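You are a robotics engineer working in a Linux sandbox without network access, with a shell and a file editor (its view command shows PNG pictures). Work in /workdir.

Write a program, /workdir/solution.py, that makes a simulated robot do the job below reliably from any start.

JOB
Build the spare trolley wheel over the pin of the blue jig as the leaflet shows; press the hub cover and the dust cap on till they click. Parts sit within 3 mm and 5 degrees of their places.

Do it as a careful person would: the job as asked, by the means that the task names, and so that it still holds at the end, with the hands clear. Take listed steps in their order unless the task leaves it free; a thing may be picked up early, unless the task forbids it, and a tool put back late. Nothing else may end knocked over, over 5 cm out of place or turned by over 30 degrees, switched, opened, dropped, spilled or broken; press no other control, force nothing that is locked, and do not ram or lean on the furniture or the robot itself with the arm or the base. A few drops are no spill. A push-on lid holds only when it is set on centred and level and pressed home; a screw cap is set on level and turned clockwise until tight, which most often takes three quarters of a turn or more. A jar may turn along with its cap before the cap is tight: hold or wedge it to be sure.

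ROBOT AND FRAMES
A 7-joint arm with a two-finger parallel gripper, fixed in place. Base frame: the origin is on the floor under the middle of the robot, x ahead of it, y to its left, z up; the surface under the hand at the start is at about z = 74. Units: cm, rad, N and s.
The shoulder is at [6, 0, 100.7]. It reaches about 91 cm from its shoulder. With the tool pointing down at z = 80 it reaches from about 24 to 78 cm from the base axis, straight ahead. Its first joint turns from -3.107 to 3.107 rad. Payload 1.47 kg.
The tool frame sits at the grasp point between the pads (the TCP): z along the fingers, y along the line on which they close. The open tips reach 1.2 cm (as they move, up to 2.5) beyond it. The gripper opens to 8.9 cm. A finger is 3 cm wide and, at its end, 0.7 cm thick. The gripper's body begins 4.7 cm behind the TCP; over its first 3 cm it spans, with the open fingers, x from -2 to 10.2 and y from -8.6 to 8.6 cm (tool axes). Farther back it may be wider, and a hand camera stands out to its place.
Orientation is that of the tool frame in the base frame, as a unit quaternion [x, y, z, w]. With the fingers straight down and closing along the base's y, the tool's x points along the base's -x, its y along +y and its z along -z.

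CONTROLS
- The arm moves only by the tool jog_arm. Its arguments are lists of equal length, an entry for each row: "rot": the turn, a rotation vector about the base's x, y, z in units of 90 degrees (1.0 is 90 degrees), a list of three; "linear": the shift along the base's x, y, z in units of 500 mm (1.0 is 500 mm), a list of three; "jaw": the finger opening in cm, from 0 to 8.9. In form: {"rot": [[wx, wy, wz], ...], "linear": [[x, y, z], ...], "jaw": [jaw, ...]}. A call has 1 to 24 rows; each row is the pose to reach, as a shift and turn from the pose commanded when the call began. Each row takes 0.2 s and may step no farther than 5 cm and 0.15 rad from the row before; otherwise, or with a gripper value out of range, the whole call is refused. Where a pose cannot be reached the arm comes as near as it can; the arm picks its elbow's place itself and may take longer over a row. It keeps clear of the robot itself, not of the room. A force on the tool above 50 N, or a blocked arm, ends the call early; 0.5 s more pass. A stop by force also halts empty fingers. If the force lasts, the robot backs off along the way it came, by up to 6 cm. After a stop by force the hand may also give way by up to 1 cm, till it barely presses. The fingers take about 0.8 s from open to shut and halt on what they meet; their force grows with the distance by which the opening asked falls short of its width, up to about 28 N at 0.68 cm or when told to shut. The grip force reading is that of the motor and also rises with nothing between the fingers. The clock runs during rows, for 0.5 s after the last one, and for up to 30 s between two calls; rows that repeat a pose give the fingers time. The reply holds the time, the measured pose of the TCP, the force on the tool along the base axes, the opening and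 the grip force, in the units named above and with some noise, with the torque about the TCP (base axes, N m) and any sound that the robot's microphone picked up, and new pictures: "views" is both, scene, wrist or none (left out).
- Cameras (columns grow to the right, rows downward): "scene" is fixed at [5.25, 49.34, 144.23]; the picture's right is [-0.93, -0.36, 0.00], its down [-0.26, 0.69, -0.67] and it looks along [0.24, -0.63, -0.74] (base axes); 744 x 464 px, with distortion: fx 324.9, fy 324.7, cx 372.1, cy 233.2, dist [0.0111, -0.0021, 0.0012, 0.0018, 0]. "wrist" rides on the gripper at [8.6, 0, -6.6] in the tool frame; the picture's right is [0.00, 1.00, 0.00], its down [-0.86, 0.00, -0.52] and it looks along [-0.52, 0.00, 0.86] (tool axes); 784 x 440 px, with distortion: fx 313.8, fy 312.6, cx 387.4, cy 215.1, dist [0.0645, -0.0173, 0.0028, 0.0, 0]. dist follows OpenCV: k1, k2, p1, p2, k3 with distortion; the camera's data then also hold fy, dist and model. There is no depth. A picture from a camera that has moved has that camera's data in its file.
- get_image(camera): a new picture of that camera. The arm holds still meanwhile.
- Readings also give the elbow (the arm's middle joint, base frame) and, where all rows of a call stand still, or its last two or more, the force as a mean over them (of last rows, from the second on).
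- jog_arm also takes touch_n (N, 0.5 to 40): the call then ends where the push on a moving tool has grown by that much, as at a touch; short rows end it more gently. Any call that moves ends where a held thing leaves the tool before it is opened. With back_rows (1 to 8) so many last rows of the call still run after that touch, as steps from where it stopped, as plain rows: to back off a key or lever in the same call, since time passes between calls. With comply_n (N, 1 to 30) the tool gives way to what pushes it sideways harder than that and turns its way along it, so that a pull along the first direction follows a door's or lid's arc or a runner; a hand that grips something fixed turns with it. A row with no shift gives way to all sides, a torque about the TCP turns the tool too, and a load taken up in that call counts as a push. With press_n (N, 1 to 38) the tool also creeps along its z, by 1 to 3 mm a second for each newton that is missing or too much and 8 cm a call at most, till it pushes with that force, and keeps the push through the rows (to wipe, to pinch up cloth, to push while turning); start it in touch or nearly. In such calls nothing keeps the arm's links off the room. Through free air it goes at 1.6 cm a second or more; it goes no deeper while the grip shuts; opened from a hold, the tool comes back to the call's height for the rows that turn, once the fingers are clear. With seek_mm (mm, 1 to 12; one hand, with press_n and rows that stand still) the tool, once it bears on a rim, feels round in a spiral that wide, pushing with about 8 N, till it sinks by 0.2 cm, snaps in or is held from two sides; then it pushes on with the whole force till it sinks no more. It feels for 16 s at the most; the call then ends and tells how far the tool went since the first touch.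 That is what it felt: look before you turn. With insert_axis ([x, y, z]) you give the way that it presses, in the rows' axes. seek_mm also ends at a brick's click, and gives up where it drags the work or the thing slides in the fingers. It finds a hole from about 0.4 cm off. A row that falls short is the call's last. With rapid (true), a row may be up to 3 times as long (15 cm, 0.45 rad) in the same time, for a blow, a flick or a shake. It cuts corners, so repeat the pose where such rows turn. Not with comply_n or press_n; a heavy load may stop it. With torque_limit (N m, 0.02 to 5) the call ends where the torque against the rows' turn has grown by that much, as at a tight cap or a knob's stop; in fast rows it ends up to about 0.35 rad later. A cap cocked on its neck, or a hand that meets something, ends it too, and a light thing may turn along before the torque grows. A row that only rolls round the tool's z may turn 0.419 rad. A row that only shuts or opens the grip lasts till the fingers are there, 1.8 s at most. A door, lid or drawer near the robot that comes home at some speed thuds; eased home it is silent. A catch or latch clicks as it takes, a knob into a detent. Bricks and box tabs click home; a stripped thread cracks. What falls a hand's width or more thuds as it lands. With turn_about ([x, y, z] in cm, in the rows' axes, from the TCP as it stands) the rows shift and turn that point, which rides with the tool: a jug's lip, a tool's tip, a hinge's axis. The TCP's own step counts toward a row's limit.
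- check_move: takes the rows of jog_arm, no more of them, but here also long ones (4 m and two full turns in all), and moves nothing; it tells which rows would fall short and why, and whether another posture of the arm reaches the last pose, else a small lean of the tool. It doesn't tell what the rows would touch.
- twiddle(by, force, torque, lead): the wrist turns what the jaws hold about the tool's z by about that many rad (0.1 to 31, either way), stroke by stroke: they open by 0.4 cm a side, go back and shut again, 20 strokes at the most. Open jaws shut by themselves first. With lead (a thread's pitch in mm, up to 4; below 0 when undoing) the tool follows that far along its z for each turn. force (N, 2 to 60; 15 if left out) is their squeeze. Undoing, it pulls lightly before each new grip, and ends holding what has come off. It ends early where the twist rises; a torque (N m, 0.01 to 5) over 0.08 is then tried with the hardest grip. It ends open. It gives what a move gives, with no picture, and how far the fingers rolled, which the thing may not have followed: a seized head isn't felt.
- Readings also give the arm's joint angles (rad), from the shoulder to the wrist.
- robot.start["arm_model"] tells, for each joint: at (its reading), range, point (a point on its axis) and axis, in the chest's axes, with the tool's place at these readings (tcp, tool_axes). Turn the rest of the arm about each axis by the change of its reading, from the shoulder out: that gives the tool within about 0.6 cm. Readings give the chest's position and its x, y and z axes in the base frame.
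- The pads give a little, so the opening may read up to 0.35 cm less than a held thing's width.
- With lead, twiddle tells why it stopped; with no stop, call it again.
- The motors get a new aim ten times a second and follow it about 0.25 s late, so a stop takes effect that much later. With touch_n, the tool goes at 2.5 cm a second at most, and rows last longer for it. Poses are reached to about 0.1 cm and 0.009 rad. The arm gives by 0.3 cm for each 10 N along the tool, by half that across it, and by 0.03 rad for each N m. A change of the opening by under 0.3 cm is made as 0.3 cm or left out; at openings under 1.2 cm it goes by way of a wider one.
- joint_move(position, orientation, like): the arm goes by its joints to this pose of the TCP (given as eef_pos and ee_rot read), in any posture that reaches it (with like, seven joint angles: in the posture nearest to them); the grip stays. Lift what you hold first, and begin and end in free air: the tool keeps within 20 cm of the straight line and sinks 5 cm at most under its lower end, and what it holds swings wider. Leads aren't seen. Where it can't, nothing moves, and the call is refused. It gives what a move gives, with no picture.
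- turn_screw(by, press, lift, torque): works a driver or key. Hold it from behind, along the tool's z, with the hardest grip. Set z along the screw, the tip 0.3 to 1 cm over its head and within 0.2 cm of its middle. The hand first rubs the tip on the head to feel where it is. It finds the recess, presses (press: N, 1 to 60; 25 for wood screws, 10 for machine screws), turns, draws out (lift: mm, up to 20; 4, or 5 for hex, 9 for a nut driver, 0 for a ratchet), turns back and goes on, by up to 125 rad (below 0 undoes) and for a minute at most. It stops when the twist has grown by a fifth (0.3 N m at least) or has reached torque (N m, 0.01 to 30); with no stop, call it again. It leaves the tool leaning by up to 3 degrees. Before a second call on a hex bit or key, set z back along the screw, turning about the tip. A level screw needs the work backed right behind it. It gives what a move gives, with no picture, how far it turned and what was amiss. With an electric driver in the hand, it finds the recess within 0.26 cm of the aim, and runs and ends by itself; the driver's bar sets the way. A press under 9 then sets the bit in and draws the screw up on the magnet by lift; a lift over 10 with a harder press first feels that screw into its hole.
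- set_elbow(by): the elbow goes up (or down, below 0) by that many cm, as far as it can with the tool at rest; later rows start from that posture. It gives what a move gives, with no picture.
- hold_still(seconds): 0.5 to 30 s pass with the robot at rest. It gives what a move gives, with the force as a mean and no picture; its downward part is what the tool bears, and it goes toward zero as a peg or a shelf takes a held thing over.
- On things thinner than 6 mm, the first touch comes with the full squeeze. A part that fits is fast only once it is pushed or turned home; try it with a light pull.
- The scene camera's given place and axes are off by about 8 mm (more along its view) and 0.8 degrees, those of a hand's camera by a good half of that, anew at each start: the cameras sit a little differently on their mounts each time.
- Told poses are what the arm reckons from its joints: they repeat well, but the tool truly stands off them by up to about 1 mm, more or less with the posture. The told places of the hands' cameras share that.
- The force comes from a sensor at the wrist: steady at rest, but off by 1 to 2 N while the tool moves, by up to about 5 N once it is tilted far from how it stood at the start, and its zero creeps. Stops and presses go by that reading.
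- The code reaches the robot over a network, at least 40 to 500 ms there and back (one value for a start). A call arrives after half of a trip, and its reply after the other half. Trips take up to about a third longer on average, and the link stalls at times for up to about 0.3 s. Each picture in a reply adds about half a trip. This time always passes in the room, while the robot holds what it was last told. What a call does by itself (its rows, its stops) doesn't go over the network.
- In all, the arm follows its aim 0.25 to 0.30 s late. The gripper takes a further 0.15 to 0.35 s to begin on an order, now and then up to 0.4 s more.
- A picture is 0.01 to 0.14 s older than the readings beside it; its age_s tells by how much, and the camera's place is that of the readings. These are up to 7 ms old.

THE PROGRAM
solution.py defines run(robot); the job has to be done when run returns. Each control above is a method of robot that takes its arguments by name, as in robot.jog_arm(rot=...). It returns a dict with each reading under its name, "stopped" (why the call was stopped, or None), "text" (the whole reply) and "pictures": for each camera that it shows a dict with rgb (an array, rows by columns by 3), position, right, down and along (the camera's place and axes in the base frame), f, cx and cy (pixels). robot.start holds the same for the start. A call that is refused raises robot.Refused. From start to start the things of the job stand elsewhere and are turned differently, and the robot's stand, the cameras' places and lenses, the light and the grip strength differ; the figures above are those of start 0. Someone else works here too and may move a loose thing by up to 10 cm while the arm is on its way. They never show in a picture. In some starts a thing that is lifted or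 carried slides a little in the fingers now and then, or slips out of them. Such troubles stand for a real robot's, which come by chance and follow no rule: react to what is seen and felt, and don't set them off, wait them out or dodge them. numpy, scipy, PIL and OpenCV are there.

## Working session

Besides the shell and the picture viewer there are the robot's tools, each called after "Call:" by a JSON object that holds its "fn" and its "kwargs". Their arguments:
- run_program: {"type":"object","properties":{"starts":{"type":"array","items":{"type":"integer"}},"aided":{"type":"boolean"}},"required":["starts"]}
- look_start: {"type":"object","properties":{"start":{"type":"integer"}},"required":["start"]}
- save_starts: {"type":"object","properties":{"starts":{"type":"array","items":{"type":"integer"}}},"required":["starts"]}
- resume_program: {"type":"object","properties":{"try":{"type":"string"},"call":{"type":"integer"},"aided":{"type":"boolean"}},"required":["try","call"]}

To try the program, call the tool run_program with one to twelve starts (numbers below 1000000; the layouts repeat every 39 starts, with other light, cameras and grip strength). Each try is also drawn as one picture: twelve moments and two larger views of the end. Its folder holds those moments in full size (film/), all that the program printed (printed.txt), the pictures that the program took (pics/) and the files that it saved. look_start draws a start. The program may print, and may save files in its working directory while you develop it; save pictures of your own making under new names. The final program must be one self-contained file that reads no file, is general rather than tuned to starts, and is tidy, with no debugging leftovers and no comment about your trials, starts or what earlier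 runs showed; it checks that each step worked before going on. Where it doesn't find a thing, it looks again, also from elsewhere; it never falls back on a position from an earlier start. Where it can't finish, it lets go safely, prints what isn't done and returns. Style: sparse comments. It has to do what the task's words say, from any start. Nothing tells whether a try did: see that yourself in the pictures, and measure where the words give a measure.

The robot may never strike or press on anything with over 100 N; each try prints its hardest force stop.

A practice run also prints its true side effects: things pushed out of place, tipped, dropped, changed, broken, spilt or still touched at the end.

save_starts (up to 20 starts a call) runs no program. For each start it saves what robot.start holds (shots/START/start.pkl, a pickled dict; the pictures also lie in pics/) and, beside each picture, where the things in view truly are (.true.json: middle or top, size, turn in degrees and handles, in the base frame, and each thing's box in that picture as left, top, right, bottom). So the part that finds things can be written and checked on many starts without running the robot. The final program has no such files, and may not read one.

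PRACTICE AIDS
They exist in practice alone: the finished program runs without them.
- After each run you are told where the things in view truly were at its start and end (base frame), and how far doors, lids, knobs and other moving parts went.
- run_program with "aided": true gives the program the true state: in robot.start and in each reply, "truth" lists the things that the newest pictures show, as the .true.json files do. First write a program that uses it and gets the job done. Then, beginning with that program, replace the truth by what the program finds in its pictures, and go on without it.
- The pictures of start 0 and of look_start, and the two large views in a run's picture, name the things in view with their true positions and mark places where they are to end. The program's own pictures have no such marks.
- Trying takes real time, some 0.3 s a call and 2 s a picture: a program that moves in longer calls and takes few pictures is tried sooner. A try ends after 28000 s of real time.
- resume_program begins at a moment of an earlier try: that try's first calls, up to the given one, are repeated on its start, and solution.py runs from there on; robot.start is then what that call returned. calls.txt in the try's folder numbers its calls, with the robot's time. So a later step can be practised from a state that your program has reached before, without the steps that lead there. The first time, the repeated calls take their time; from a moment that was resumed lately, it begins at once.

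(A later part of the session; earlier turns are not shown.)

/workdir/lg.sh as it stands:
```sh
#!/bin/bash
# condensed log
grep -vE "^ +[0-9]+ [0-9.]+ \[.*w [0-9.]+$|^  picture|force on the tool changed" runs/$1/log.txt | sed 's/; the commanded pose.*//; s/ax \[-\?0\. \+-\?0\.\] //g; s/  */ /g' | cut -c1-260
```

Call:
{"fn": "run_program", "kwargs": {"starts": [200,201,202,203,204,205,206,207], "aided": true}}

```text
start 200: the program ran to its end; ended at 870 s after 418 calls; force stops 0; side effects: none; picture: runs/030_start200/film.png
truly, at the start (base frame, cm): axle sleeve middle [71.7, -4.8, 77.7], turned -93.0 degrees; ball bearing middle [73.1, 9.4, 74.5], turned 54.0 degrees; spacer tube middle [46.3, -1.8, 75.3], turned -114.0 degrees; hub dish middle [61.8, 26.5, 75.5], turned -156.0 degrees; wheel tyre middle [35.3, 15.8, 75.2], turned 29.0 degrees; ball bearing middle [65.2, 10.7, 74.5], turned 125.0 degrees; hub cover middle [56.4, -7.5, 75.3], turned 105.0 degrees; dust cap middle [62.3, -19.1, 74.6], turned -143.0 degrees; retaining ring middle [48.0, 38.3, 74.6], turned 90.0 degrees; retaining ring middle [55.2, 38.0, 74.6], turned 90.0 degrees; retaining ring middle [47.5, 45.5, 74.6], turned 90.0 degrees; thumb nut middle [62.2, 38.2, 74.8], turned 90.0 degrees; retaining ring middle [54.8, 45.3, 74.6], turned 90.0 degrees
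truly, at the end (base frame, cm): axle sleeve middle [55.5, 6.0, 77.7], turned -70.0 degrees; wheel tyre middle [55.5, 6.0, 77.1], turned 18.0 degrees; hub cover middle [55.5, 6.0, 78.5], turned 90.0 degrees; dust cap middle [55.5, 6.0, 79.6], turned -118.0 degrees; peg block middle [71.7, -4.8, 75.3], turned -93.0 degrees; wheel leaflet middle [86.9, 2.5, 87.3], turned -90.0 degrees; retaining ring middle [55.2, 38.0, 74.6], turned 90.0 degrees; thumb nut middle [62.2, 38.2, 74.8], turned 90.0 degrees; retaining ring middle [48.0, 38.3, 74.6], turned 90.0 degrees; cable carton middle [44.5, -25.8, 74.8], turned -93.0 degrees; thumb nut middle [69.0, 37.8, 74.8], turned 90.0 degrees
truly, parts that move: flat brown box left back ear turns from 90 (shut) to 0 (open) degrees: 0 at the start, 0 to 0 on the way, 0 at the end; flat brown box left lid wing turns from 90 (shut) to 0 (open) degrees: 0 at the start, 0 to 0 on the way, 0 at the end; flat brown box left side turns from 90 (shut) to 0 (open) degrees: 0 at the start, 0 to 0 on the way, 0 at the end; flat brown box lid turns from 90 (shut) to 0 (open) degrees: -0 at the start, -0 to -0 on the way, -0 at the end; flat brown box left front ear turns from 90 (shut) to 0 (open) degrees: -0 at the start, -0 to -0 on the way, -0 at the end; flat brown box lid flap turns from 90 (shut) to 0 (open) degrees: 0 at the start, 0 to 0 on the way, 0 at the end; flat brown box back wall turns from 90 (shut) to 0 (open) degrees: -0 at the start, -0 to -0 on the way, -0 at the end
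The wheel is built.

start 201: the program ran to its end; ended at 998 s after 438 calls; force stops 0; side effects: none; picture: runs/030_start201/film.png
truly, at the start (base frame, cm): axle sleeve middle [73.2, 7.1, 77.7], turned -103.0 degrees; ball bearing middle [72.5, 15.8, 74.5], turned 7.0 degrees; spacer tube middle [82.6, -8.2, 75.3], turned 43.0 degrees; hub dish middle [72.2, 27.5, 75.5], turned -87.0 degrees; wheel tyre middle [42.1, 26.4, 75.2], turned -158.0 degrees; ball bearing middle [56.5, 41.8, 74.5], turned -95.0 degrees; hub cover middle [45.3, 2.6, 75.3], turned 148.0 degrees; dust cap middle [58.5, 2.3, 74.6], turned -18.0 degrees; cable carton middle [49.5, -15.8, 74.8], turned -93.0 degrees; ink carton middle [36.0, -15.6, 74.9], turned -86.0 degrees; flat brown box left side middle [42.8, -23.8, 74.1], turned to 0.0 degrees (shut 90.0, open 0.0); flat brown box left back ear middle [52.0, -23.8, 74.1], turned to 0.0 degrees (shut 90.0, open 0.0); flat brown box left front ear middle [33.6, -23.8, 74.1], turned to -0.0 degrees (shut 90.0, open 0.0); flat brown box left lid wing middle [61.0, -24.9, 74.1], turned to 0.0 degrees (shut 90.0, open 0.0); flat brown box middle [42.8, -36.0, 74.1], turned -90.0 degrees; flat brown box back wall middle [52.0, -36.0, 74.1], turned to -0.0 degrees (shut 90.0, open 0.0)
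truly, at the end (base frame, cm): axle sleeve middle [60.5, 16.0, 77.7], turned -82.0 degrees; wheel tyre middle [60.5, 16.0, 77.1], turned 164.0 degrees; hub cover middle [60.5, 16.0, 78.5], turned 162.0 degrees; dust cap middle [60.5, 16.0, 79.6], turned -32.0 degrees; peg block middle [73.3, 7.1, 75.3], turned -103.0 degrees; wheel leaflet middle [91.4, 16.0, 87.3], turned -90.0 degrees; retaining ring middle [60.2, 48.0, 74.6], turned 90.0 degrees; thumb nut middle [67.2, 48.2, 74.8], turned 90.0 degrees; retaining ring middle [53.0, 48.3, 74.6], turned 90.0 degrees; cable carton middle [49.5, -15.8, 74.8], turned -93.0 degrees; thumb nut middle [74.0, 47.8, 74.8], turned 90.0 degrees
truly, parts that move: flat brown box left side turns from 90 (shut) to 0 (open) degrees: 0 at the start, 0 to 0 on the way, 0 at the end; flat brown box left back ear turns from 90 (shut) to 0 (open) degrees: 0 at the start, 0 to 0 on the way, 0 at the end; flat brown box left front ear turns from 90 (shut) to 0 (open) degrees: -0 at the start, -0 to -0 on the way, -0 at the end; flat brown box left lid wing turns from 90 (shut) to 0 (open) degrees: 0 at the start, 0 to 0 on the way, 0 at the end; flat brown box back wall turns from 90 (shut) to 0 (open) degrees: -0 at the start, -0 to -0 on the way, -0 at the end; flat brown box lid flap turns from 90 (shut) to 0 (open) degrees: 0 at the start, 0 to 0 on the way, 0 at the end; flat brown box lid turns from 90 (shut) to 0 (open) degrees: -0 at the start, -0 to -0 on the way, -0 at the end; flat brown box front wall turns from 90 (shut) to 0 (open) degrees: -0 at the start, -0 to -0 on the way, -0 at the end
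The wheel is built.

start 202: the program ran to its end; ended at 720 s after 357 calls; force stops 0; side effects: none; picture: runs/030_start202/film.png
truly, at the start (base frame, cm): axle sleeve middle [66.5, 29.0, 77.7], turned -57.0 degrees; ball bearing middle [68.1, 20.3, 74.5], turned 137.0 degrees; spacer tube middle [74.8, 11.1, 75.3], turned -170.0 degrees; hub dish middle [48.6, 23.3, 75.5], turned 49.0 degrees; wheel tyre middle [53.0, 43.7, 75.2], turned 0.0 degrees; ball bearing middle [73.9, 38.5, 74.5], turned 164.0 degrees; hub cover middle [40.9, 9.7, 75.3], turned -1.0 degrees; dust cap middle [61.4, 11.3, 74.6], turned -99.0 degrees; cable carton middle [49.5, -5.8, 74.8], turned -93.0 degrees; ink carton middle [36.0, -5.6, 74.9], turned -86.0 degrees; flat brown box left side middle [42.8, -13.8, 74.1], turned to 0.0 degrees (shut 90.0, open 0.0); flat brown box left back ear middle [52.0, -13.8, 74.1], turned to 0.0 degrees (shut 90.0, open 0.0); flat brown box left front ear middle [33.6, -13.8, 74.1], turned to -0.0 degrees (shut 90.0, open 0.0); flat brown box left lid wing middle [61.0, -14.9, 74.1], turned to 0.0 degrees (shut 90.0, open 0.0); flat brown box middle [42.8, -26.0, 74.1], turned -90.0 degrees; flat brown box back wall middle [52.0, -26.0, 74.1], turned to -0.0 degrees (shut 90.0, open 0.0)
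truly, at the end (base frame, cm): wheel tyre middle [60.4, 26.0, 77.1], turned -45.0 degrees; ball bearing middle [78.0, 21.7, 75.6], turned 148.0 degrees; hub cover middle [60.4, 26.0, 78.5], turned 12.0 degrees; dust cap middle [61.4, 11.3, 74.6], turned -99.0 degrees; thumb nut middle [67.2, 58.2, 74.8], turned 90.0 degrees; thumb nut middle [74.0, 57.8, 74.8], turned 90.0 degrees; retaining ring middle [60.2, 58.0, 74.6], turned 90.0 degrees; steel ball middle [74.5, 65.3, 75.9], turned 90.0 degrees; retaining ring middle [67.0, 65.4, 74.6], turned 90.0 degrees; retaining ring middle [59.8, 65.3, 74.6], turned 90.0 degrees; steel ball middle [74.5, 70.9, 75.9], turned 90.0 degrees; retaining ring middle [53.0, 58.3, 74.6], turned 90.0 degrees; retaining ring middle [52.5, 65.5, 74.6], turned 90.0 degrees; steel ball middle [74.5, 76.5, 75.9], turned 90.0 degrees; ball holder middle [74.5, 76.5, 74.4], turned -90.0 degrees; wheel leaflet middle [89.2, 33.9, 87.3], turned -91.0 degrees
truly, parts that move: flat brown box left side turns from 90 (shut) to 0 (open) degrees: 0 at the start, 0 to 0 on the way, 0 at the end; flat brown box left back ear turns from 90 (shut) to 0 (open) degrees: 0 at the start, 0 to 0 on the way, 0 at the end; flat brown box left front ear turns from 90 (shut) to 0 (open) degrees: -0 at the start, -0 to -0 on the way, -0 at the end; flat brown box left lid wing turns from 90 (shut) to 0 (open) degrees: 0 at the start, 0 to 0 on the way, 0 at the end; flat brown box back wall turns from 90 (shut) to 0 (open) degrees: -0 at the start, -0 to -0 on the way, -0 at the end; flat brown box lid flap turns from 90 (shut) to 0 (open) degrees: 0 at the start, 0 to 0 on the way, 0 at the end; flat brown box lid turns from 90 (shut) to 0 (open) degrees: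 -0 at the start, -0 to -0 on the way, -0 at the end
Not done: the bearing was not found; the bearing is not fitted; the cap is not fitted

start 203: the program ran to its end; ended at 1088 s after 477 calls; force stops 0; side effects: none; picture: runs/030_start203/film.png
truly, at the start (base frame, cm): axle sleeve middle [67.2, 5.6, 77.7], turned -122.0 degrees; ball bearing middle [72.7, -19.9, 74.5], turned 16.0 degrees; spacer tube middle [73.1, 13.5, 75.3], turned -56.0 degrees; hub dish middle [68.8, 27.7, 75.5], turned 163.0 degrees; wheel tyre middle [51.1, 24.4, 75.2], turned 176.0 degrees; ball bearing middle [69.3, -7.7, 74.5], turned -62.0 degrees; hub cover middle [50.2, 4.8, 75.3], turned -23.0 degrees; dust cap middle [48.5, -8.4, 74.6], turned 7.0 degrees; peg block middle [67.2, 5.6, 75.3], turned -122.0 degrees; ink carton middle [36.0, -20.6, 74.9], turned -86.0 degrees; cable carton middle [49.5, -20.8, 74.8], turned -93.0 degrees
truly, at the end (base frame, cm): axle sleeve middle [60.5, 11.1, 77.7], turned -125.0 degrees; ball bearing middle [60.5, 11.1, 79.4], turned 131.0 degrees; wheel tyre middle [60.5, 11.1, 77.1], turned 172.0 degrees; hub cover middle [60.4, 11.1, 78.5], turned -10.0 degrees; dust cap middle [60.4, 11.1, 79.6], turned 15.0 degrees; peg block middle [67.1, 5.7, 75.3], turned -122.0 degrees; wheel leaflet middle [89.7, 21.3, 87.3], turned -91.0 degrees; retaining ring middle [60.2, 43.0, 74.6], turned 90.0 degrees; thumb nut middle [67.2, 43.2, 74.8], turned 90.0 degrees; retaining ring middle [53.0, 43.3, 74.6], turned 90.0 degrees; cable carton middle [49.5, -20.8, 74.8], turned -93.0 degrees; thumb nut middle [74.0, 42.8, 74.8], turned 90.0 degrees
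truly, parts that move: flat brown box left back ear turns from 90 (shut) to 0 (open) degrees: 0 at the start, 0 to 0 on the way, 0 at the end; flat brown box left side turns from 90 (shut) to 0 (open) degrees: 0 at the start, 0 to 0 on the way, 0 at the end; flat brown box left front ear turns from 90 (shut) to 0 (open) degrees: -0 at the start, -0 to -0 on the way, -0 at the end; flat brown box lid turns from 90 (shut) to 0 (open) degrees: -0 at the start, -0 to -0 on the way, -0 at the end; flat brown box left lid wing turns from 90 (shut) to 0 (open) degrees: 0 at the start, 0 to 0 on the way, 0 at the end; flat brown box back wall turns from 90 (shut) to 0 (open) degrees: -0 at the start, -0 to -0 on the way, -0 at the end; flat brown box right lid wing turns from 90 (shut) to 0 (open) degrees: 0 at the start, 0 to 0 on the way, 0 at the end; flat brown box lid flap turns from 90 (shut) to 0 (open) degrees: 0 at the start, 0 to 0 on the way, 0 at the end
The wheel is built.

start 204: the program ran to its end; ended at 798 s after 399 calls; force stops 0; side effects: none; picture: runs/030_start204/film.png
truly, at the start (base frame, cm): axle sleeve middle [71.5, -7.0, 77.7], turned -122.0 degrees; ball bearing middle [74.2, 19.9, 74.5], turned 159.0 degrees; spacer tube middle [72.8, 8.5, 75.3], turned 20.0 degrees; hub dish middle [77.5, 33.1, 75.5], turned -77.0 degrees; wheel tyre middle [46.6, 25.3, 75.2], turned 2.0 degrees; ball bearing middle [53.7, 6.2, 74.5], turned -93.0 degrees; hub cover middle [56.2, -4.6, 75.3], turned -141.0 degrees; dust cap middle [76.5, -17.0, 74.6], turned -9.0 degrees; retaining ring middle [58.0, 43.3, 74.6], turned 90.0 degrees; retaining ring middle [57.5, 50.5, 74.6], turned 90.0 degrees; retaining ring middle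 [65.2, 43.0, 74.6], turned 90.0 degrees
truly, at the end (base frame, cm): axle sleeve middle [65.5, 11.0, 77.8], turned -101.0 degrees; wheel tyre middle [65.4, 11.0, 77.1], turned -34.0 degrees; hub cover middle [65.5, 11.0, 78.5], turned -131.0 degrees; dust cap middle [65.5, 11.0, 79.6], turned 155.0 degrees; peg block middle [71.5, -7.0, 75.3], turned -122.0 degrees; wheel leaflet middle [96.5, 20.5, 87.3], turned -88.0 degrees; retaining ring middle [65.2, 43.0, 74.6], turned 90.0 degrees; thumb nut middle [72.2, 43.2, 74.8], turned 90.0 degrees; retaining ring middle [58.0, 43.3, 74.6], turned 90.0 degrees; cable carton middle [54.5, -20.8, 74.8], turned -93.0 degrees; thumb nut middle [79.0, 42.8, 74.8], turned 90.0 degrees
truly, parts that move: flat brown box left back ear turns from 90 (shut) to 0 (open) degrees: 0 at the start, 0 to 0 on the way, 0 at the end; flat brown box left lid wing turns from 90 (shut) to 0 (open) degrees: 0 at the start, 0 to 0 on the way, 0 at the end; flat brown box left side turns from 90 (shut) to 0 (open) degrees: 0 at the start, 0 to 0 on the way, 0 at the end; flat brown box left front ear turns from 90 (shut) to 0 (open) degrees: -0 at the start, -0 to -0 on the way, -0 at the end; flat brown box lid flap turns from 90 (shut) to 0 (open) degrees: 0 at the start, 0 to 0 on the way, 0 at the end; flat brown box lid turns from 90 (shut) to 0 (open) degrees: -0 at the start, -0 to -0 on the way, -0 at the end; flat brown box back wall turns from 90 (shut) to 0 (open) degrees: -0 at the start, -0 to -0 on the way, -0 at the end
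The wheel is built.

start 205: the program ran to its end; ended at 966 s after 384 calls; force stops 0; side effects: none; picture: runs/030_start205/film.png
truly, at the start (base frame, cm): axle sleeve middle [65.8, 4.0, 77.7], turned -98.0 degrees; ball bearing middle [78.0, 12.9, 74.5], turned 3.0 degrees; spacer tube middle [59.8, 1.9, 75.3], turned -151.0 degrees; hub dish middle [71.2, 23.1, 75.5], turned -87.0 degrees; wheel tyre middle [50.0, 29.6, 75.2], turned -170.0 degrees; ball bearing middle [69.6, 12.2, 74.5], turned 110.0 degrees; hub cover middle [47.0, 11.7, 75.3], turned -129.0 degrees; dust cap middle [57.5, -5.2, 74.6], turned -46.0 degrees; retaining ring middle [53.0, 43.3, 74.6], turned 90.0 degrees; retaining ring middle [52.5, 50.5, 74.6], turned 90.0 degrees
truly, at the end (base frame, cm): ball bearing middle [78.0, 12.9, 74.5], turned 3.0 degrees; hub dish middle [60.5, 11.0, 76.7], turned -156.0 degrees; wheel tyre middle [60.5, 11.0, 77.1], turned -135.0 degrees; hub cover middle [73.6, -17.8, 75.3], turned -61.0 degrees; dust cap middle [57.5, -5.2, 74.6], turned -46.0 degrees; peg block middle [65.7, 4.0, 75.3], turned -98.0 degrees; flat brown box left lid wing middle [61.0, -29.9, 74.1], turned to 0.0 degrees (shut 90.0, open 0.0); cable carton middle [49.3, -21.6, 74.8], turned -86.0 degrees; flat brown box left back ear middle [52.0, -28.8, 74.1], turned to 0.0 degrees (shut 90.0, open 0.0); wheel leaflet middle [92.3, 17.3, 87.3], turned -90.0 degrees; flat brown box lid flap middle [68.9, -41.0, 74.1], turned to 0.0 degrees (shut 90.0, open 0.0); box leaflet middle [88.2, -41.0, 87.3], turned -91.0 degrees; flat brown box left side middle [42.8, -28.8, 74.1], turned to 0.0 degrees (shut 90.0, open 0.0); flat brown box lid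 middle [60.7, -41.0, 74.1], turned to -0.0 degrees (shut 90.0, open 0.0); ink carton middle [36.0, -20.6, 74.9], turned -86.0 degrees; flat brown box back wall middle [52.0, -41.0, 74.1], turned to -0.0 degrees (shut 90.0, open 0.0)
truly, parts that move: flat brown box left back ear turns from 90 (shut) to 0 (open) degrees: 0 at the start, 0 to 0 on the way, 0 at the end; flat brown box left lid wing turns from 90 (shut) to 0 (open) degrees: 0 at the start, 0 to 0 on the way, 0 at the end; flat brown box left side turns from 90 (shut) to 0 (open) degrees: 0 at the start, 0 to 0 on the way, 0 at the end; flat brown box left front ear turns from 90 (shut) to 0 (open) degrees: -0 at the start, -0 to -0 on the way, -0 at the end; flat brown box front wall turns from 90 (shut) to 0 (open) degrees: -0 at the start, -0 to -0 on the way, -0 at the end; flat brown box lid flap turns from 90 (shut) to 0 (open) degrees: 0 at the start, 0 to 0 on the way, 0 at the end; flat brown box lid turns from 90 (shut) to 0 (open) degrees: -0 at the start, -0 to -0 on the way, -0 at the end; flat brown box back wall turns from 90 (shut) to 0 (open) degrees: -0 at the start, -0 to -0 on the way, -0 at the end
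Not done: the cover could not be put on the pin; the cover is not fitted; the bearing is not fitted; the cap is not fitted

start 206: the program ran to its end; ended at 694 s after 290 calls; force stops 0; side effects: none; picture: runs/030_start206/film.png
truly, at the start (base frame, cm): axle sleeve middle [73.0, 3.5, 77.7], turned -95.0 degrees; ball bearing middle [71.1, 41.2, 74.5], turned -179.0 degrees; spacer tube middle [61.9, 20.2, 75.3], turned -154.0 degrees; hub dish middle [77.9, 23.8, 75.5], turned 27.0 degrees; wheel tyre middle [58.9, 30.2, 75.2], turned -5.0 degrees; ball bearing middle [56.3, 14.8, 74.5], turned 175.0 degrees; hub cover middle [53.0, 1.9, 75.3], turned -159.0 degrees; dust cap middle [64.4, 7.8, 74.6], turned -171.0 degrees; retaining ring middle [63.0, 48.3, 74.6], turned 90.0 degrees; retaining ring middle [62.5, 55.5, 74.6], turned 90.0 degrees
truly, at the end (base frame, cm): 
truly, parts that move: flat brown box left back ear turns from 90 (shut) to 0 (open) degrees: 0 at the start, 0 to 0 on the way, 0 at the end; flat brown box left lid wing turns from 90 (shut) to 0 (open) degrees: 0 at the start, 0 to 0 on the way, 0 at the end; flat brown box left side turns from 90 (shut) to 0 (open) degrees: 0 at the start, 0 to 0 on the way, 0 at the end; flat brown box left front ear turns from 90 (shut) to 0 (open) degrees: -0 at the start, -0 to -0 on the way, -0 at the end; flat brown box lid turns from 90 (shut) to 0 (open) degrees: -0 at the start, -0 to -0 on the way, -0 at the end; flat brown box back wall turns from 90 (shut) to 0 (open) degrees: -0 at the start, -0 to -0 on the way, -0 at the end
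Not done: the dish could not be put on the pin; the dish is not fitted; the tyre is not fitted; the cover is not fitted; the bearing is not fitted; the cap is not fitted

start 207: the program ran to its end; ended at 970 s after 433 calls; force stops 0; side effects: none; picture: runs/030_start207/film.png
truly, at the start (base frame, cm): axle sleeve middle [63.3, -5.1, 77.7], turned -67.0 degrees; ball bearing middle [48.9, 35.4, 74.5], turned -114.0 degrees; spacer tube middle [52.3, 0.8, 75.3], turned 72.0 degrees; hub dish middle [64.7, 22.0, 75.5], turned 166.0 degrees; wheel tyre middle [41.4, 23.7, 75.2], turned 103.0 degrees; ball bearing middle [62.2, 2.2, 74.5], turned -41.0 degrees; hub cover middle [50.9, -10.3, 75.3], turned -90.0 degrees; dust cap middle [43.1, 10.1, 74.6], turned -7.0 degrees; cable carton middle [44.5, -20.8, 74.8], turned -93.0 degrees; peg block middle [63.3, -5.1, 75.3], turned -67.0 degrees; ink carton middle [31.0, -20.6, 74.9], turned -86.0 degrees; flat brown box left back ear middle [47.0, -28.8, 74.1], turned to 0.0 degrees (shut 90.0, open 0.0); flat brown box left side middle [37.8, -28.8, 74.1], turned to 0.0 degrees (shut 90.0, open 0.0); flat brown box left lid wing middle [56.0, -29.9, 74.1], turned to 0.0 degrees (shut 90.0, open 0.0); flat brown box left front ear middle [28.6, -28.8, 74.1], turned to -0.0 degrees (shut 90.0, open 0.0)
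truly, at the end (base frame, cm): axle sleeve middle [55.5, 11.0, 77.7], turned -41.0 degrees; wheel tyre middle [55.4, 11.0, 77.1], turned 112.0 degrees; hub cover middle [55.4, 11.1, 78.5], turned -70.0 degrees; dust cap middle [55.4, 11.1, 79.6], turned -63.0 degrees; peg block middle [63.3, -5.1, 75.3], turned -67.0 degrees; wheel leaflet middle [85.5, 8.6, 87.3], turned -88.0 degrees; retaining ring middle [55.2, 43.0, 74.6], turned 90.0 degrees; thumb nut middle [62.2, 43.2, 74.8], turned 90.0 degrees; retaining ring middle [48.0, 43.3, 74.6], turned 90.0 degrees; cable carton middle [44.5, -20.8, 74.8], turned -93.0 degrees; thumb nut middle [69.0, 42.8, 74.8], turned 90.0 degrees
truly, parts that move: flat brown box left back ear turns from 90 (shut) to 0 (open) degrees: 0 at the start, 0 to 0 on the way, 0 at the end; flat brown box left side turns from 90 (shut) to 0 (open) degrees: 0 at the start, 0 to 0 on the way, 0 at the end; flat brown box left lid wing turns from 90 (shut) to 0 (open) degrees: 0 at the start, 0 to 0 on the way, 0 at the end; flat brown box left front ear turns from 90 (shut) to 0 (open) degrees: -0 at the start, -0 to -0 on the way, -0 at the end; flat brown box lid flap turns from 90 (shut) to 0 (open) degrees: 0 at the start, 0 to 0 on the way, 0 at the end; flat brown box lid turns from 90 (shut) to 0 (open) degrees: -0 at the start, -0 to -0 on the way, -0 at the end; flat brown box back wall turns from 90 (shut) to 0 (open) degrees: -0 at the start, -0 to -0 on the way, -0 at the end; flat brown box front wall turns from 90 (shut) to 0 (open) degrees: -0 at the start, -0 to -0 on the way, -0 at the end
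The wheel is built.
```

```bash
cd /workdir && python ev2.py 030 | cut -c1-900; for s in 205 206; do echo == $s; ./lg.sh 030_start$s | grep -E "STEP|NOTE|hover|spot|dropped|close|stopped|heard|DROP" | grep -v "STEP.* 0" | tail -60| cut -c1-200; done
```

```text
tart200 T870.1 bear:SLIP [55.51 6.75 83.02]@62 | bear:insp m0.08 | bear:try1 | bear:err[-0.12 -0.04 -0.08]/178 | bear:turn 4.87@83 | bear:turn 4.9@85 | bear:turn 4.87@87 | bear:turn 4.92@89 | bear:turn 4.82@91 | bear:turn 4.89@93 | dish:SLIP [52.43 8.99 82.96]@183 | dish:try1 | tyre:SLIP [47.8 6.97 83. ]@228 | tyre:try1 | cove:SLIP [52.29 1.47 83. ]@266 | cove:try1 | bear:SLIP [53.74 5.87 83. ]@318 | bear:try1 | cap:SLIP [52.21 5.02 83.01]@379 | cap:try1 >> ok
tart201 T998.2 bear:SLIP [57.82 17.44 82.97]@59 | bear:try1 | bear:turn 4.92@79 | bear:turn 4.86@81 | dish:SLIP [56.97 15.5 82.96]@126 | dish:try1 | tyre:SLIP [55.48 14.65 83.01]@171 | tyre:try1 | cove:SLIP [53.87 12.46 83.03]@216 | cove:try1 | bear:SLIP [62.07 15.37 82.95]@269 | bear:try1 | bear:try2 | bear:try4 | bear:turn 4.9@328 | bear:turn 5.04@330 | bear:turn 5.08@332 | bear:turn 4.99@334 | bear:turn 5.08@336 | bear:turn 5.07@338 | cap:SLIP [57.48 11.31 83.01]@380 | cap:try1 | cap:flip 0.99 [48.2 29.94 74. ]@394 | cap:try2 >> ok
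tart202 T720.4 slee:slid[0.2 0.1 0.4] tip2 m0.64 | slee:err[0.17 0.04 0.37]/0 | bear:SLIP [60.76 27.2 83. ]@90 | bear:insp m0.08 | bear:try1 | bear:turn 4.87@112 | bear:turn 4.96@114 | bear:turn 4.92@116 | bear:turn 5.0@118 | bear:turn 4.9@120 | bear:turn 4.91@122 | bear:insp m0.26 | dish:SLIP [55.03 23.84 82.97]@204 | dish:try1 | tyre:SLIP [55.81 24.19 83.01]@246 | tyre:try1 | cove:SLIP [54.09 22.12 82.99]@287 | cove:try1 >> Not done: the bearing was not found; the bearing is not fitted; the cap is not fitted
tart203 T1088.0 bear:SLIP [60.27 6.73 82.97]@59 | bear:try1 | bear:try2 | bear:turn 4.96@99 | bear:turn 4.97@101 | bear:turn 5.09@103 | bear:turn 5.06@105 | bear:turn 5.12@107 | bear:turn 5.01@109 | dish:SLIP [56.29 11.11 82.98]@192 | dish:try1 | tyre:SLIP [53.67 14.4 83.06]@239 | tyre:try1 | cove:SLIP [52.72 7.28 83.05]@284 | cove:try1 | bear:SLIP [59.54 7.16 82.9 ]@338 | bear:try1 | cap:SLIP [55.75 7.51 83.02]@398 | cap:try1 | cap:flip 0.97 [62.46 -7.84 74. ]@412 | cap:try2 | cap:flip 0.96 [62.46 -9.8 74. ]@432 | cap:try3 >> ok
tart204 T798.1 bear:SLIP [64.06 11.55 83.02]@59 | bear:insp m0.11 | bear:try1 | bear:err[-0.08 -0.07 -0.1 ]/179 | bear:turn 4.82@83 | bear:turn 4.81@85 | bear:turn 4.82@87 | bear:turn 4.79@89 | dish:SLIP [62.85 13.17 83. ]@135 | dish:try1 | tyre:SLIP [57.46 12.92 82.96]@180 | tyre:try1 | cove:SLIP [59.39 6.37 83.01]@218 | cove:try1 | bear:SLIP [59.41 9.05 82.99]@273 | bear:try1 | cap:SLIP [62.28 9.81 82.96]@338 | cap:try1 | cap:flip 1.0 [63.44 27.42 74. ]@356 | cap:try2 >> ok
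tart205 T966.4 bear:SLIP [58.76 10.66 83. ]@60 | bear:insp m0.21 | bear:try1 | bear:turn 4.95@84 | dish:hover0.07 | dish:try1 | dish:SLIP [56.35 10.9 82.99]@158 | dish:try3 | tyre:SLIP [54.2 13.38 82.99]@201 | tyre:try1 | cove:SLIP [55.14 10.06 82.99]@242 | cove:try1 | cove:flip 1.0 [45.8 -1.98 74. ]@256 | cove:try2 | cove:hover0.17 | cove:try3 | cove:flip 1.01 [45.8 -2.96 74. ]@285 | cove:try4 | cove:flip 0.95 [45.8 -2.96 74. ]@304 | cove:try5 | cove:flip 1.0 [70.24 -8.96 74. ]@330 | cove:try7 | cove:hover0.26 | cove:try8 | cove:REACH | cove:try9 | cove:flip 1.0 [69.26 -8. 74. ]@375 >> Not done: the cover could not be put on the pin; the cover is not fitted; the bearing is not fitted; the cap is not fitted
tart206 T693.9 bear:SLIP [66.43 15.28 83. ]@62 | bear:try1 | bear:hover0.28 | bear:try2 | dish:SLIP [67.46 16.16 82.97]@166 | dish:try1 | dish:hover0.34 | dish:flip 1.0 [48.32 17.04 74. ]@181 | dish:try2 | dish:flip 1.0 [49.18 18.12 74. ]@206 | dish:try4 | dish:hover0.35 | dish:flip 1.0 [47.22 19.1 74. ]@231 | dish:try6 | dish:hover0.36 | dish:flip 1.0 [46.24 19.1 74. ]@256 | dish:try8 | dish:flip 1.0 [46.24 19.1 74. ]@281 >> Not done: the dish could not be put on the pin; the dish is not fitted; the tyre is not fitted; the cover is not fitted; the bearing is not fitted; the cap is not fitted
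tart207 T969.9 bear:hover0.05 | bear:try1 | bear:SLIP [56.39 9.23 82.99]@73 | bear:try3 | bear:err[-0.08 0.03 -0.09]/178 | bear:turn 4.82@94 | bear:turn 4.77@96 | dish:SLIP [52.25 11.4 82.98]@141 | dish:try1 | tyre:SLIP [48.79 11.91 83. ]@186 | tyre:try1 | cove:SLIP [50.6 6.2 83. ]@225 | cove:try1 | bear:SLIP [52.55 12.92 83.02]@276 | bear:try1 | cap:SLIP [48.74 10.1 83.06]@337 | cap:try1 | cap:flip 0.99 [60.1 26.8 74. ]@351 | cap:REACH | cap:REACH | cap:thud | cap:try2 | cap:hover0.27 | cap:try3 | cap:flip 0.95 [44.28 23.96 74. ]@387 | cap:try5 >> ok
== 205
hover dish [66.18 22.06 74. ] m 0.72 lean -0.00 ('TRUE', ([66.2, 22.1, 75.5], 0, -88.0))
DROP dish [-4.21 0.01 8.94]
NOTE SLIP [56.35 10.9 82.99]
STEP dish 3
dropped dish [58.66 10.96 77.89] ax [-48.1 -4.1] m 0.59 [57.4 10.85 78.7 ] 57 ('TRUE', ([57.4, 10.8, 78.7], 58, -124.0))
hover dish [58.64 10.9 77.86] ax [-48.1 -3.9] m 0.65 lean 0.92 ('TRUE', ([57.4, 10.8, 78.7], 58, -124.0))
close 0.62 tyre [50. 29.65 74.02] m 0.70
close 0.22 tyre [50.66 31.53 73.99] ax [ 0. -0.] m 0.11
hover tyre [50.04 29.64 74.06] m 0.64 lean -0.00 ('TRUE', ([50.0, 29.6, 75.2], 0, -170.0))
DROP tyre [-6.27 2.37 9. ]
NOTE SLIP [54.2 13.38 82.99]
STEP tyre 1
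dropped tyre [54.71 15.41 76.46] ax [-5.8 24. ] m 0.56 [54.58 15.93 77.57] 25 ('TRUE', ([54.6, 15.9, 77.5], 25, 177.0))
hover tyre [54.72 15.42 76.47] ax [-5.9 24.1] m 0.59 lean 0.35 ('TRUE', ([54.6, 15.9, 77.5], 25, 177.0))
close 0.59 cover [46.78 11.7 74.04] m 0.74
hover cover [46.76 11.68 74.04] m 0.65 lean -0.00 ('TRUE', ([46.8, 11.7, 75.3], 0, -129.0))
DROP cover [-5.3 -0.93 9. ]
NOTE SLIP [55.14 10.06 82.99]
STEP cover 1
dropped upturned cover [58.68 10.31 77.94] ax [-0. 31.3] m 0.21 [58.68 11.02 79.02] 33 
close 0.24 upturned cover [44.04 8.38 74. ] ax [ 0. -0.] m 0.33
close 0.42 upturned cover [43.9 8.41 74.02] ax [ 0. -0.] m 0.51
spot [31.74 45.8 -1.98]
hover upturned cover [43.75 8.41 74.02] m 0.60 lean 1.00 
NOTE flip 1.0 [45.8 -1.98 74. ]
STEP cover 2
dropped upturned cover [38.68 6.73 74.14] ax [-24.5 15.4] m 0.30 [38.13 7.08 75.26] 30 ('TRUE', ([37.0, 8.2, 75.3], 180, 6.0))
spot [36.75 45.8 -2.96]
hover upturned cover [38.4 7.28 74.14] ax [-24.7 15.9] m 0.17 lean 0.52 ('TRUE', ([37.0, 8.2, 75.3], 180, 6.0))
STEP cover 3
dropped upturned cover [36.99 8.28 74. ] ax [-0.4 -0.4] m 0.68 [36.98 8.27 75.3 ] 1 ('TRUE', ([37.0, 8.2, 75.3], 180, 6.0))
spot [39.01 45.8 -2.96]
hover upturned cover [37.02 8.25 74. ] ax [-0.4 -0.4] m 0.61 lean 1.00 ('TRUE', ([37.0, 8.2, 75.3], 180, 6.0))
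NOTE flip 1.01 [45.8 -2.96 74. ]
STEP cover 4
dropped upturned cover [37.85 3.95 74.05] ax [ 2.7 -3. ] m 0.62 [37.91 3.88 75.35] 4 ('TRUE', ([37.9, 3.9, 75.3], 180, 85.0))
spot [35.26 45.8 -2.96]
hover upturned cover [37.79 3.92 74.07] ax [ 3.8 -3. ] m 0.55 lean 1.00 ('TRUE', ([37.9, 3.9, 75.3], 180, 85.0))
NOTE flip 0.95 [45.8 -2.96 74. ]
STEP cover 5
dropped upturned cover [ 47.56 -11.53 74.48] ax [ 15.8 -25.6] m 0.24 [ 47.92 -12.11 75.59] 32 
close 0.4 upturned cover [ 49.1 -14.24 74. ] m 0.28
close 0.64 upturned cover [ 48.73 -13.87 74.01] m 0.59
spot [28.94 70.24 -8.96]
hover upturned cover [ 48.64 -13.87 74.01] ax [ 0. -0.] m 0.58 lean 1.00 
NOTE flip 1.0 [70.24 -8.96 74. ]
STEP cover 7
dropped upturned cover [77.97 -0.89 78.06] ax [51.2 -0.1] m 0.41 [79.13 -0.89 78.65] 63 ('TRUE', ([73.7, -21.7, 75.3], 180, -142.0))
spot [18.05 70.24 -8.96]
hover upturned cover [77.97 -0.77 78.08] ax [51.2 -0.9] m 0.26 lean -0.45 ('TRUE', ([73.7, -21.7, 75.3], 180, -142.0))
STEP cover 8
dropped upturned cover [86.4 1.09 79.06] ax [50.8 -0.3] m 0.47 [87.55 1.09 79.66] 62 ('TRUE', ([73.7, -21.7, 75.3], 180, -142.0))
spot [25.9 70.24 -8.96]
STEP cover 9
dropped upturned cover [95.7 -4.92 76.85] ax [50.3 0.3] m 0.26 [96.84 -4.91 77.47] 61 ('TRUE', ([73.7, -21.7, 75.3], 180, -142.0))
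close 0.32 upturned cover [ 73.64 -21.77 74.01] m 0.58
close 0.55 upturned cover [ 73.64 -21.77 74.01] m 0.58
spot [38.18 69.26 -8. ]
hover upturned cover [ 73.6 -21.71 74.02] m 0.62 lean 1.00 ('TRUE', ([73.7, -21.7, 75.3], 180, -142.0))
NOTE flip 1.0 [69.26 -8. 74. ]
== 206
close 0.43 sleeve [73.06 3.49 75.19] ax [ 0. -0.] m 0.65
hover sleeve [73.03 3.52 75.18] ax [ 0. -0.] m 0.50 lean 0.05 ('TRUE', ([73.0, 3.5, 77.7], 0, -95.0))
close 0.56 bearing [56.32 14.79 74. ] ax [ 0. -0.] m 0.82
close 0.34 bearing [61.6 20.61 74. ] m 0.16
hover bearing [56.3 14.78 73.99] m 0.81 lean -0.00 ('TRUE', ([56.3, 14.8, 74.5], 0, 175.0))
DROP bearing [-4.05 -0.77 8.96]
NOTE SLIP [66.43 15.28 83. ]
STEP bearing 1
dropped bearing [57.71 12.63 74.98] ax [-24.6 -11.8] m 0.32 [57.49 12.53 75.42] 28 ('TRUE', ([56.7, 12.4, 74.5], 0, -180.0))
hover bearing [57.19 12.48 74.98] ax [-24. -12.7] m 0.28 lean 0.48 ('TRUE', ([56.7, 12.4, 74.5], 0, -180.0))
STEP bearing 2
close 0.47 bearing [57.58 12.7 74. ] m 0.75
close 0.34 bearing [61.98 20.18 74. ] m 0.17
hover bearing [57.6 12.7 73.99] m 0.71 lean -0.00 ('TRUE', ([57.6, 12.7, 74.5], 0, -166.0))
close 0.44 spacer [61.88 20.24 74. ] m 0.72
hover spacer [61.9 20.24 74. ] m 0.59 lean 0.05 ('TRUE', ([61.9, 20.2, 75.3], 0, -154.0))
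close 0.46 dish [77.88 23.91 74. ] m 0.77
hover dish [77.89 23.91 73.99] m 0.74 lean 0.30 ('TRUE', ([77.9, 23.8, 75.5], 0, 27.0))
DROP dish [-3.05 0.12 8.96]
NOTE SLIP [67.46 16.16 82.97]
STEP dish 1
dropped upturned dish [58.74 19.47 74.42] ax [-24.5 -13.3] m 0.24 [58.1 19.12 75.73] 29 ('TRUE', ([56.8, 19.0, 75.5], 180, 97.0))
close 0.32 upturned dish [56.89 19.01 73.99] ax [ 0. -0.] m 0.45
close 0.8 upturned dish [56.88 19.01 73.99] ax [ 0. -0.] m 0.45
spot [ 9.71 48.32 17.04]
hover upturned dish [56.85 18.99 74.02] m 0.34 lean 1.00 ('TRUE', ([56.8, 19.0, 75.5], 180, 97.0))
NOTE flip 1.0 [48.32 17.04 74. ]
STEP dish 2
dropped upturned dish [45.67 23. 75.83] ax [-31.3 40.4] m 0.20 [44.85 24.05 76.51] 63 
close 0.34 upturned dish [40.94 29.32 74.02] m 0.54
close 0.83 upturned dish [40.93 29.33 74.01] m 0.51
spot [51.74 49.18 18.12]
hover upturned dish [41.07 29.36 74.04] m 0.47 lean 1.00 
NOTE flip 1.0 [49.18 18.12 74. ]
STEP dish 4
dropped upturned dish [44.05 23.44 79.94] ax [-14.2 49.3] m 0.14 [43.68 24.73 80.61] 64 ('TRUE', ([40.0, 31.8, 75.5], 180, 110.0))
close 0.32 upturned dish [40.06 31.75 74. ] ax [ 0. -0.] m 0.36
close 0.75 upturned dish [39.99 31.78 74.01] m 0.50
spot [37.88 47.22 19.1 ]
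hover upturned dish [40.13 31.79 73.98] ax [ 0. -0.] m 0.35 lean 1.00 ('TRUE', ([40.0, 31.8, 75.5], 180, 110.0))
NOTE flip 1.0 [47.22 19.1 74. ]
STEP dish 6
dropped upturned dish [41.28 24.79 79.96] ax [-15. 48.2] m 0.18 [40.89 26.05 80.67] 62 
close 0.35 upturned dish [37.94 33.37 74.01] m 0.53
close 0.73 upturned dish [37.94 33.37 74.01] m 0.53
spot [32.94 46.24 19.1 ]
hover upturned dish [37.9 33.44 74.02] m 0.36 lean 1.00 
NOTE flip 1.0 [46.24 19.1 74. ]
STEP dish 8
dropped upturned dish [39.08 24.35 76.09] ax [-16.3 49.4] m 0.17 [38.66 25.65 76.72] 65 ('TRUE', ([35.8, 31.4, 75.5], 180, 64.0))
close 0.37 upturned dish [35.81 31.44 74.01] m 0.54
close 0.83 upturned dish [35.81 31.44 74.01] m 0.54
spot [28.33 46.24 19.1 ]
hover upturned dish [35.9 31.63 74.02] m 0.38 lean 1.00 ('TRUE', ([35.8, 31.4, 75.5], 180, 64.0))
NOTE flip 1.0 [46.24 19.1 74. ]
```

```bash
cd /workdir && tail -n 20 x7.py x4.py; ls runs/030_start206 | head -30; ls runs/030_start205 | grep state; ./lg.sh 030_start206 | sed -n '/STEP dish 1/,/STEP dish 2/p' | cut -c1-200
```

```text
==> x7.py <==

def bare(robot):
    arm = Arm.__new__(Arm); arm.robot = robot; arm.clicks = 0; arm.swung = True
    arm.note(robot.start); arm.place, arm.axes = arm.told; arm.jaw = 1.7
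    return arm
def run(robot):
    arm = bare(robot)
    def rep(tag):
        r = robot.get_image(camera='wrist') if tag == 'T' else None
        t = [(t['name'], t['centre'], t['tilt'], t['yaw']) for t in r['truth'] if 'bearing' in t['name'] or 'sleeve' in t['name']] if r else ''
        print(tag, 'aim', arm.place, 'at', arm.told[0], 'z', np.degrees(arm.told[1][:2, 2]), 'F', arm.force, 'T', np.array(arm.reply['wrist_torque']) * 100, arm.width, t)
    print(robot.start['text'])
    arm.rest(); rep('T')
    print(arm.axes)
    for k in range(9):
        arm.rows([(arm.place - UP * 0.2, arm.axes)] * 4); rep('T' if k % 3 == 2 else '')
    print(arm.reply['text'])

==> x4.py <==
    job.find_jig(); job.survey(list(GRIP), ((0.25, 57), (-0.25, 57)))
    for kind in ['sleeve', 'spacer', 'bearing', 'cap', 'cover', 'tyre', 'dish']:
        try: part = job.seek(kind)
        except Stuck: continue
        held = job.pick(part)
        if not held: job.let_go(); continue
        pin = job.stack[0].base
        back = unit((pin - SHOULDER) * [1, 1, 0]) * (min(RADIUS[held.kind], 4) + 1)
        place, axes = job.pose_for(held, np.r_[pin[:2], PIN_TIP + 2] - back)
        arm.go(np.r_[arm.place[:2], place[2]])
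        k = rng.uniform(0, .8); tip = turn(arm.axes[:, 1] * rng.uniform(-.3, .3))
        arm.go(arm.place + (place - arm.place) * k * .6, tip @ arm.axes)
        arm.jaw = arm.width + 1.0
        arm.go(arm.place + (place - arm.place) * .45, step=1.5)
        drop = arm.told[0] + arm.told[1] @ held.base; drop[2] = TABLE
        arm.jaw = OPEN
        for x, z in ((-3, 13), (5, 13), (-4, 26)):
            axes = attitude(bearing_of(drop), max(0, (flat_distance(drop, SHOULDER) - 60) / 30))
            job.travel(drop + axes @ [x, 0, -z], axes); arm.look()
        log('DROP', kind, SHOTS[0] - 3, *drop[:2].round(2), *pin[:2].round(2), truth(arm, kind, Body(kind, drop)))
calls.txt
film
film.png
log.txt
pics
printed.txt
solution.py
state023.pkl
state046.pkl
state064.pkl
state077.pkl
state128.pkl
state152.pkl
state167.pkl
state188.pkl
state213.pkl
state238.pkl
state263.pkl
v000.pkl
v001.pkl
v002.pkl
v003.pkl
v004.pkl
v005.pkl
v006.pkl
v007.pkl
v008.pkl
v009.pkl
v010.pkl
v011.pkl
state023.pkl
state044.pkl
state064.pkl
state091.pkl
state132.pkl
state139.pkl
state159.pkl
state187.pkl
state202.pkl
state228.pkl
state243.pkl
state263.pkl
state273.pkl
state292.pkl
state311.pkl
state337.pkl
state350.pkl
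state358.pkl
STEP dish 1
dropped upturned dish [58.74 19.47 74.42] ax [-24.5 -13.3] m 0.24 [58.1 19.12 75.73] 29 ('TRUE', ([56.8, 19.0, 75.5], 180, 97.0))
close 0.32 upturned dish [56.89 19.01 73.99] ax [ 0. -0.] m 0.45
close 0.8 upturned dish [56.88 19.01 73.99] ax [ 0. -0.] m 0.45
spot [ 9.71 48.32 17.04]
 175 331.9 [56.2 20.08 87.01] F [0.6 1.1 2.2] w 5.34 Q [ 1.64 0.93 -1.13 1.9 -0.22 0.91 1.86] [8.9, 25.19, 116.3]
 176 335.0 [56.22 20.07 80.99] F [0.9 0.4 2.5] w 5.34 Q [ 1.58 1.03 -1.04 1.89 -0.18 0.84 1.92] [10.17, 26.6, 113.4]
hover upturned dish [56.85 18.99 74.02] m 0.34 lean 1.00 ('TRUE', ([56.8, 19.0, 75.5], 180, 97.0))
 178 336.0 [56.22 20.06 81.02] F [0.9 0.4 2.5] w 5.34 Q [ 1.58 1.03 -1.04 1.89 -0.18 0.84 1.92] [10.17, 26.6, 113.4]
 179 337.7 [56.22 20. 79.27] F [0.4 0.9 5.3] w 5.38 Q [ 1.57 1.07 -1.02 1.88 -0.17 0.83 1.94] [10.6, 27.0, 112.51]
 180 339.6 [56.27 19.97 79.39] F [1.15 0.62 6.66] w 3.94 Q [ 1.57 1.07 -1.02 1.88 -0.17 0.83 1.94] [10.62, 26.99, 112.42]
 181 340.9 [56.16 20.03 81.2 ] F [1. 1. 1.5] w 3.94 Q [ 1.59 1.03 -1.04 1.89 -0.18 0.84 1.92] [10.1, 26.49, 113.6]
NOTE flip 1.0 [48.32 17.04 74. ]
 182 342.1 [56.13 20.03 89.93] F [1. 0.7 1.1] w 3.94 Q [ 1.67 0.88 -1.17 1.89 -0.24 0.96 1.83] [8.38, 24.3, 117.7]
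 183 346.4 [47.39 18.45 89.98] F [ 2.2 -1.7 -2.7] w 3.94 Q [ 0.53 0.59 -0.67 1.84 1.09 1.87 0.52] [24.6, 7.22, 122.81]
 184 347.2 [47.39 18.43 89.39] F [ 1.9 -1.4 -2.4] w 3.94 Q [ 0.53 0.6 -0.66 1.84 1.09 1.86 0.51] [24.91, 7.32, 122.5]
 185 351.0 [47.4 18.43 81.33] F [ 1.9 -1.7 -2.3] w 3.94 Q [ 0.49 0.78 -0.61 1.81 1.15 1.8 0.39] [28.19, 8.5, 118.61]
 186 352.7 [47.4 18.44 81.35] F [ 1.93 -1.63 -1.75] w 8.89 Q [ 0.49 0.78 -0.61 1.82 1.15 1.8 0.39] [28.19, 8.5, 118.61]
 187 353.5 [47.4 18.43 81.34] F [ 1.93 -1.63 -1.54] w 8.89 Q [ 0.49 0.78 -0.61 1.82 1.15 1.8 0.39] [28.19, 8.5, 118.61]
 188 355.0 [47.41 18.45 85.98] F [ 1.9 -2. -1.8] w 8.89 Q [ 0.51 0.67 -0.63 1.84 1.11 1.83 0.46] [26.31, 7.79, 121.09]
STEP dish 2
```

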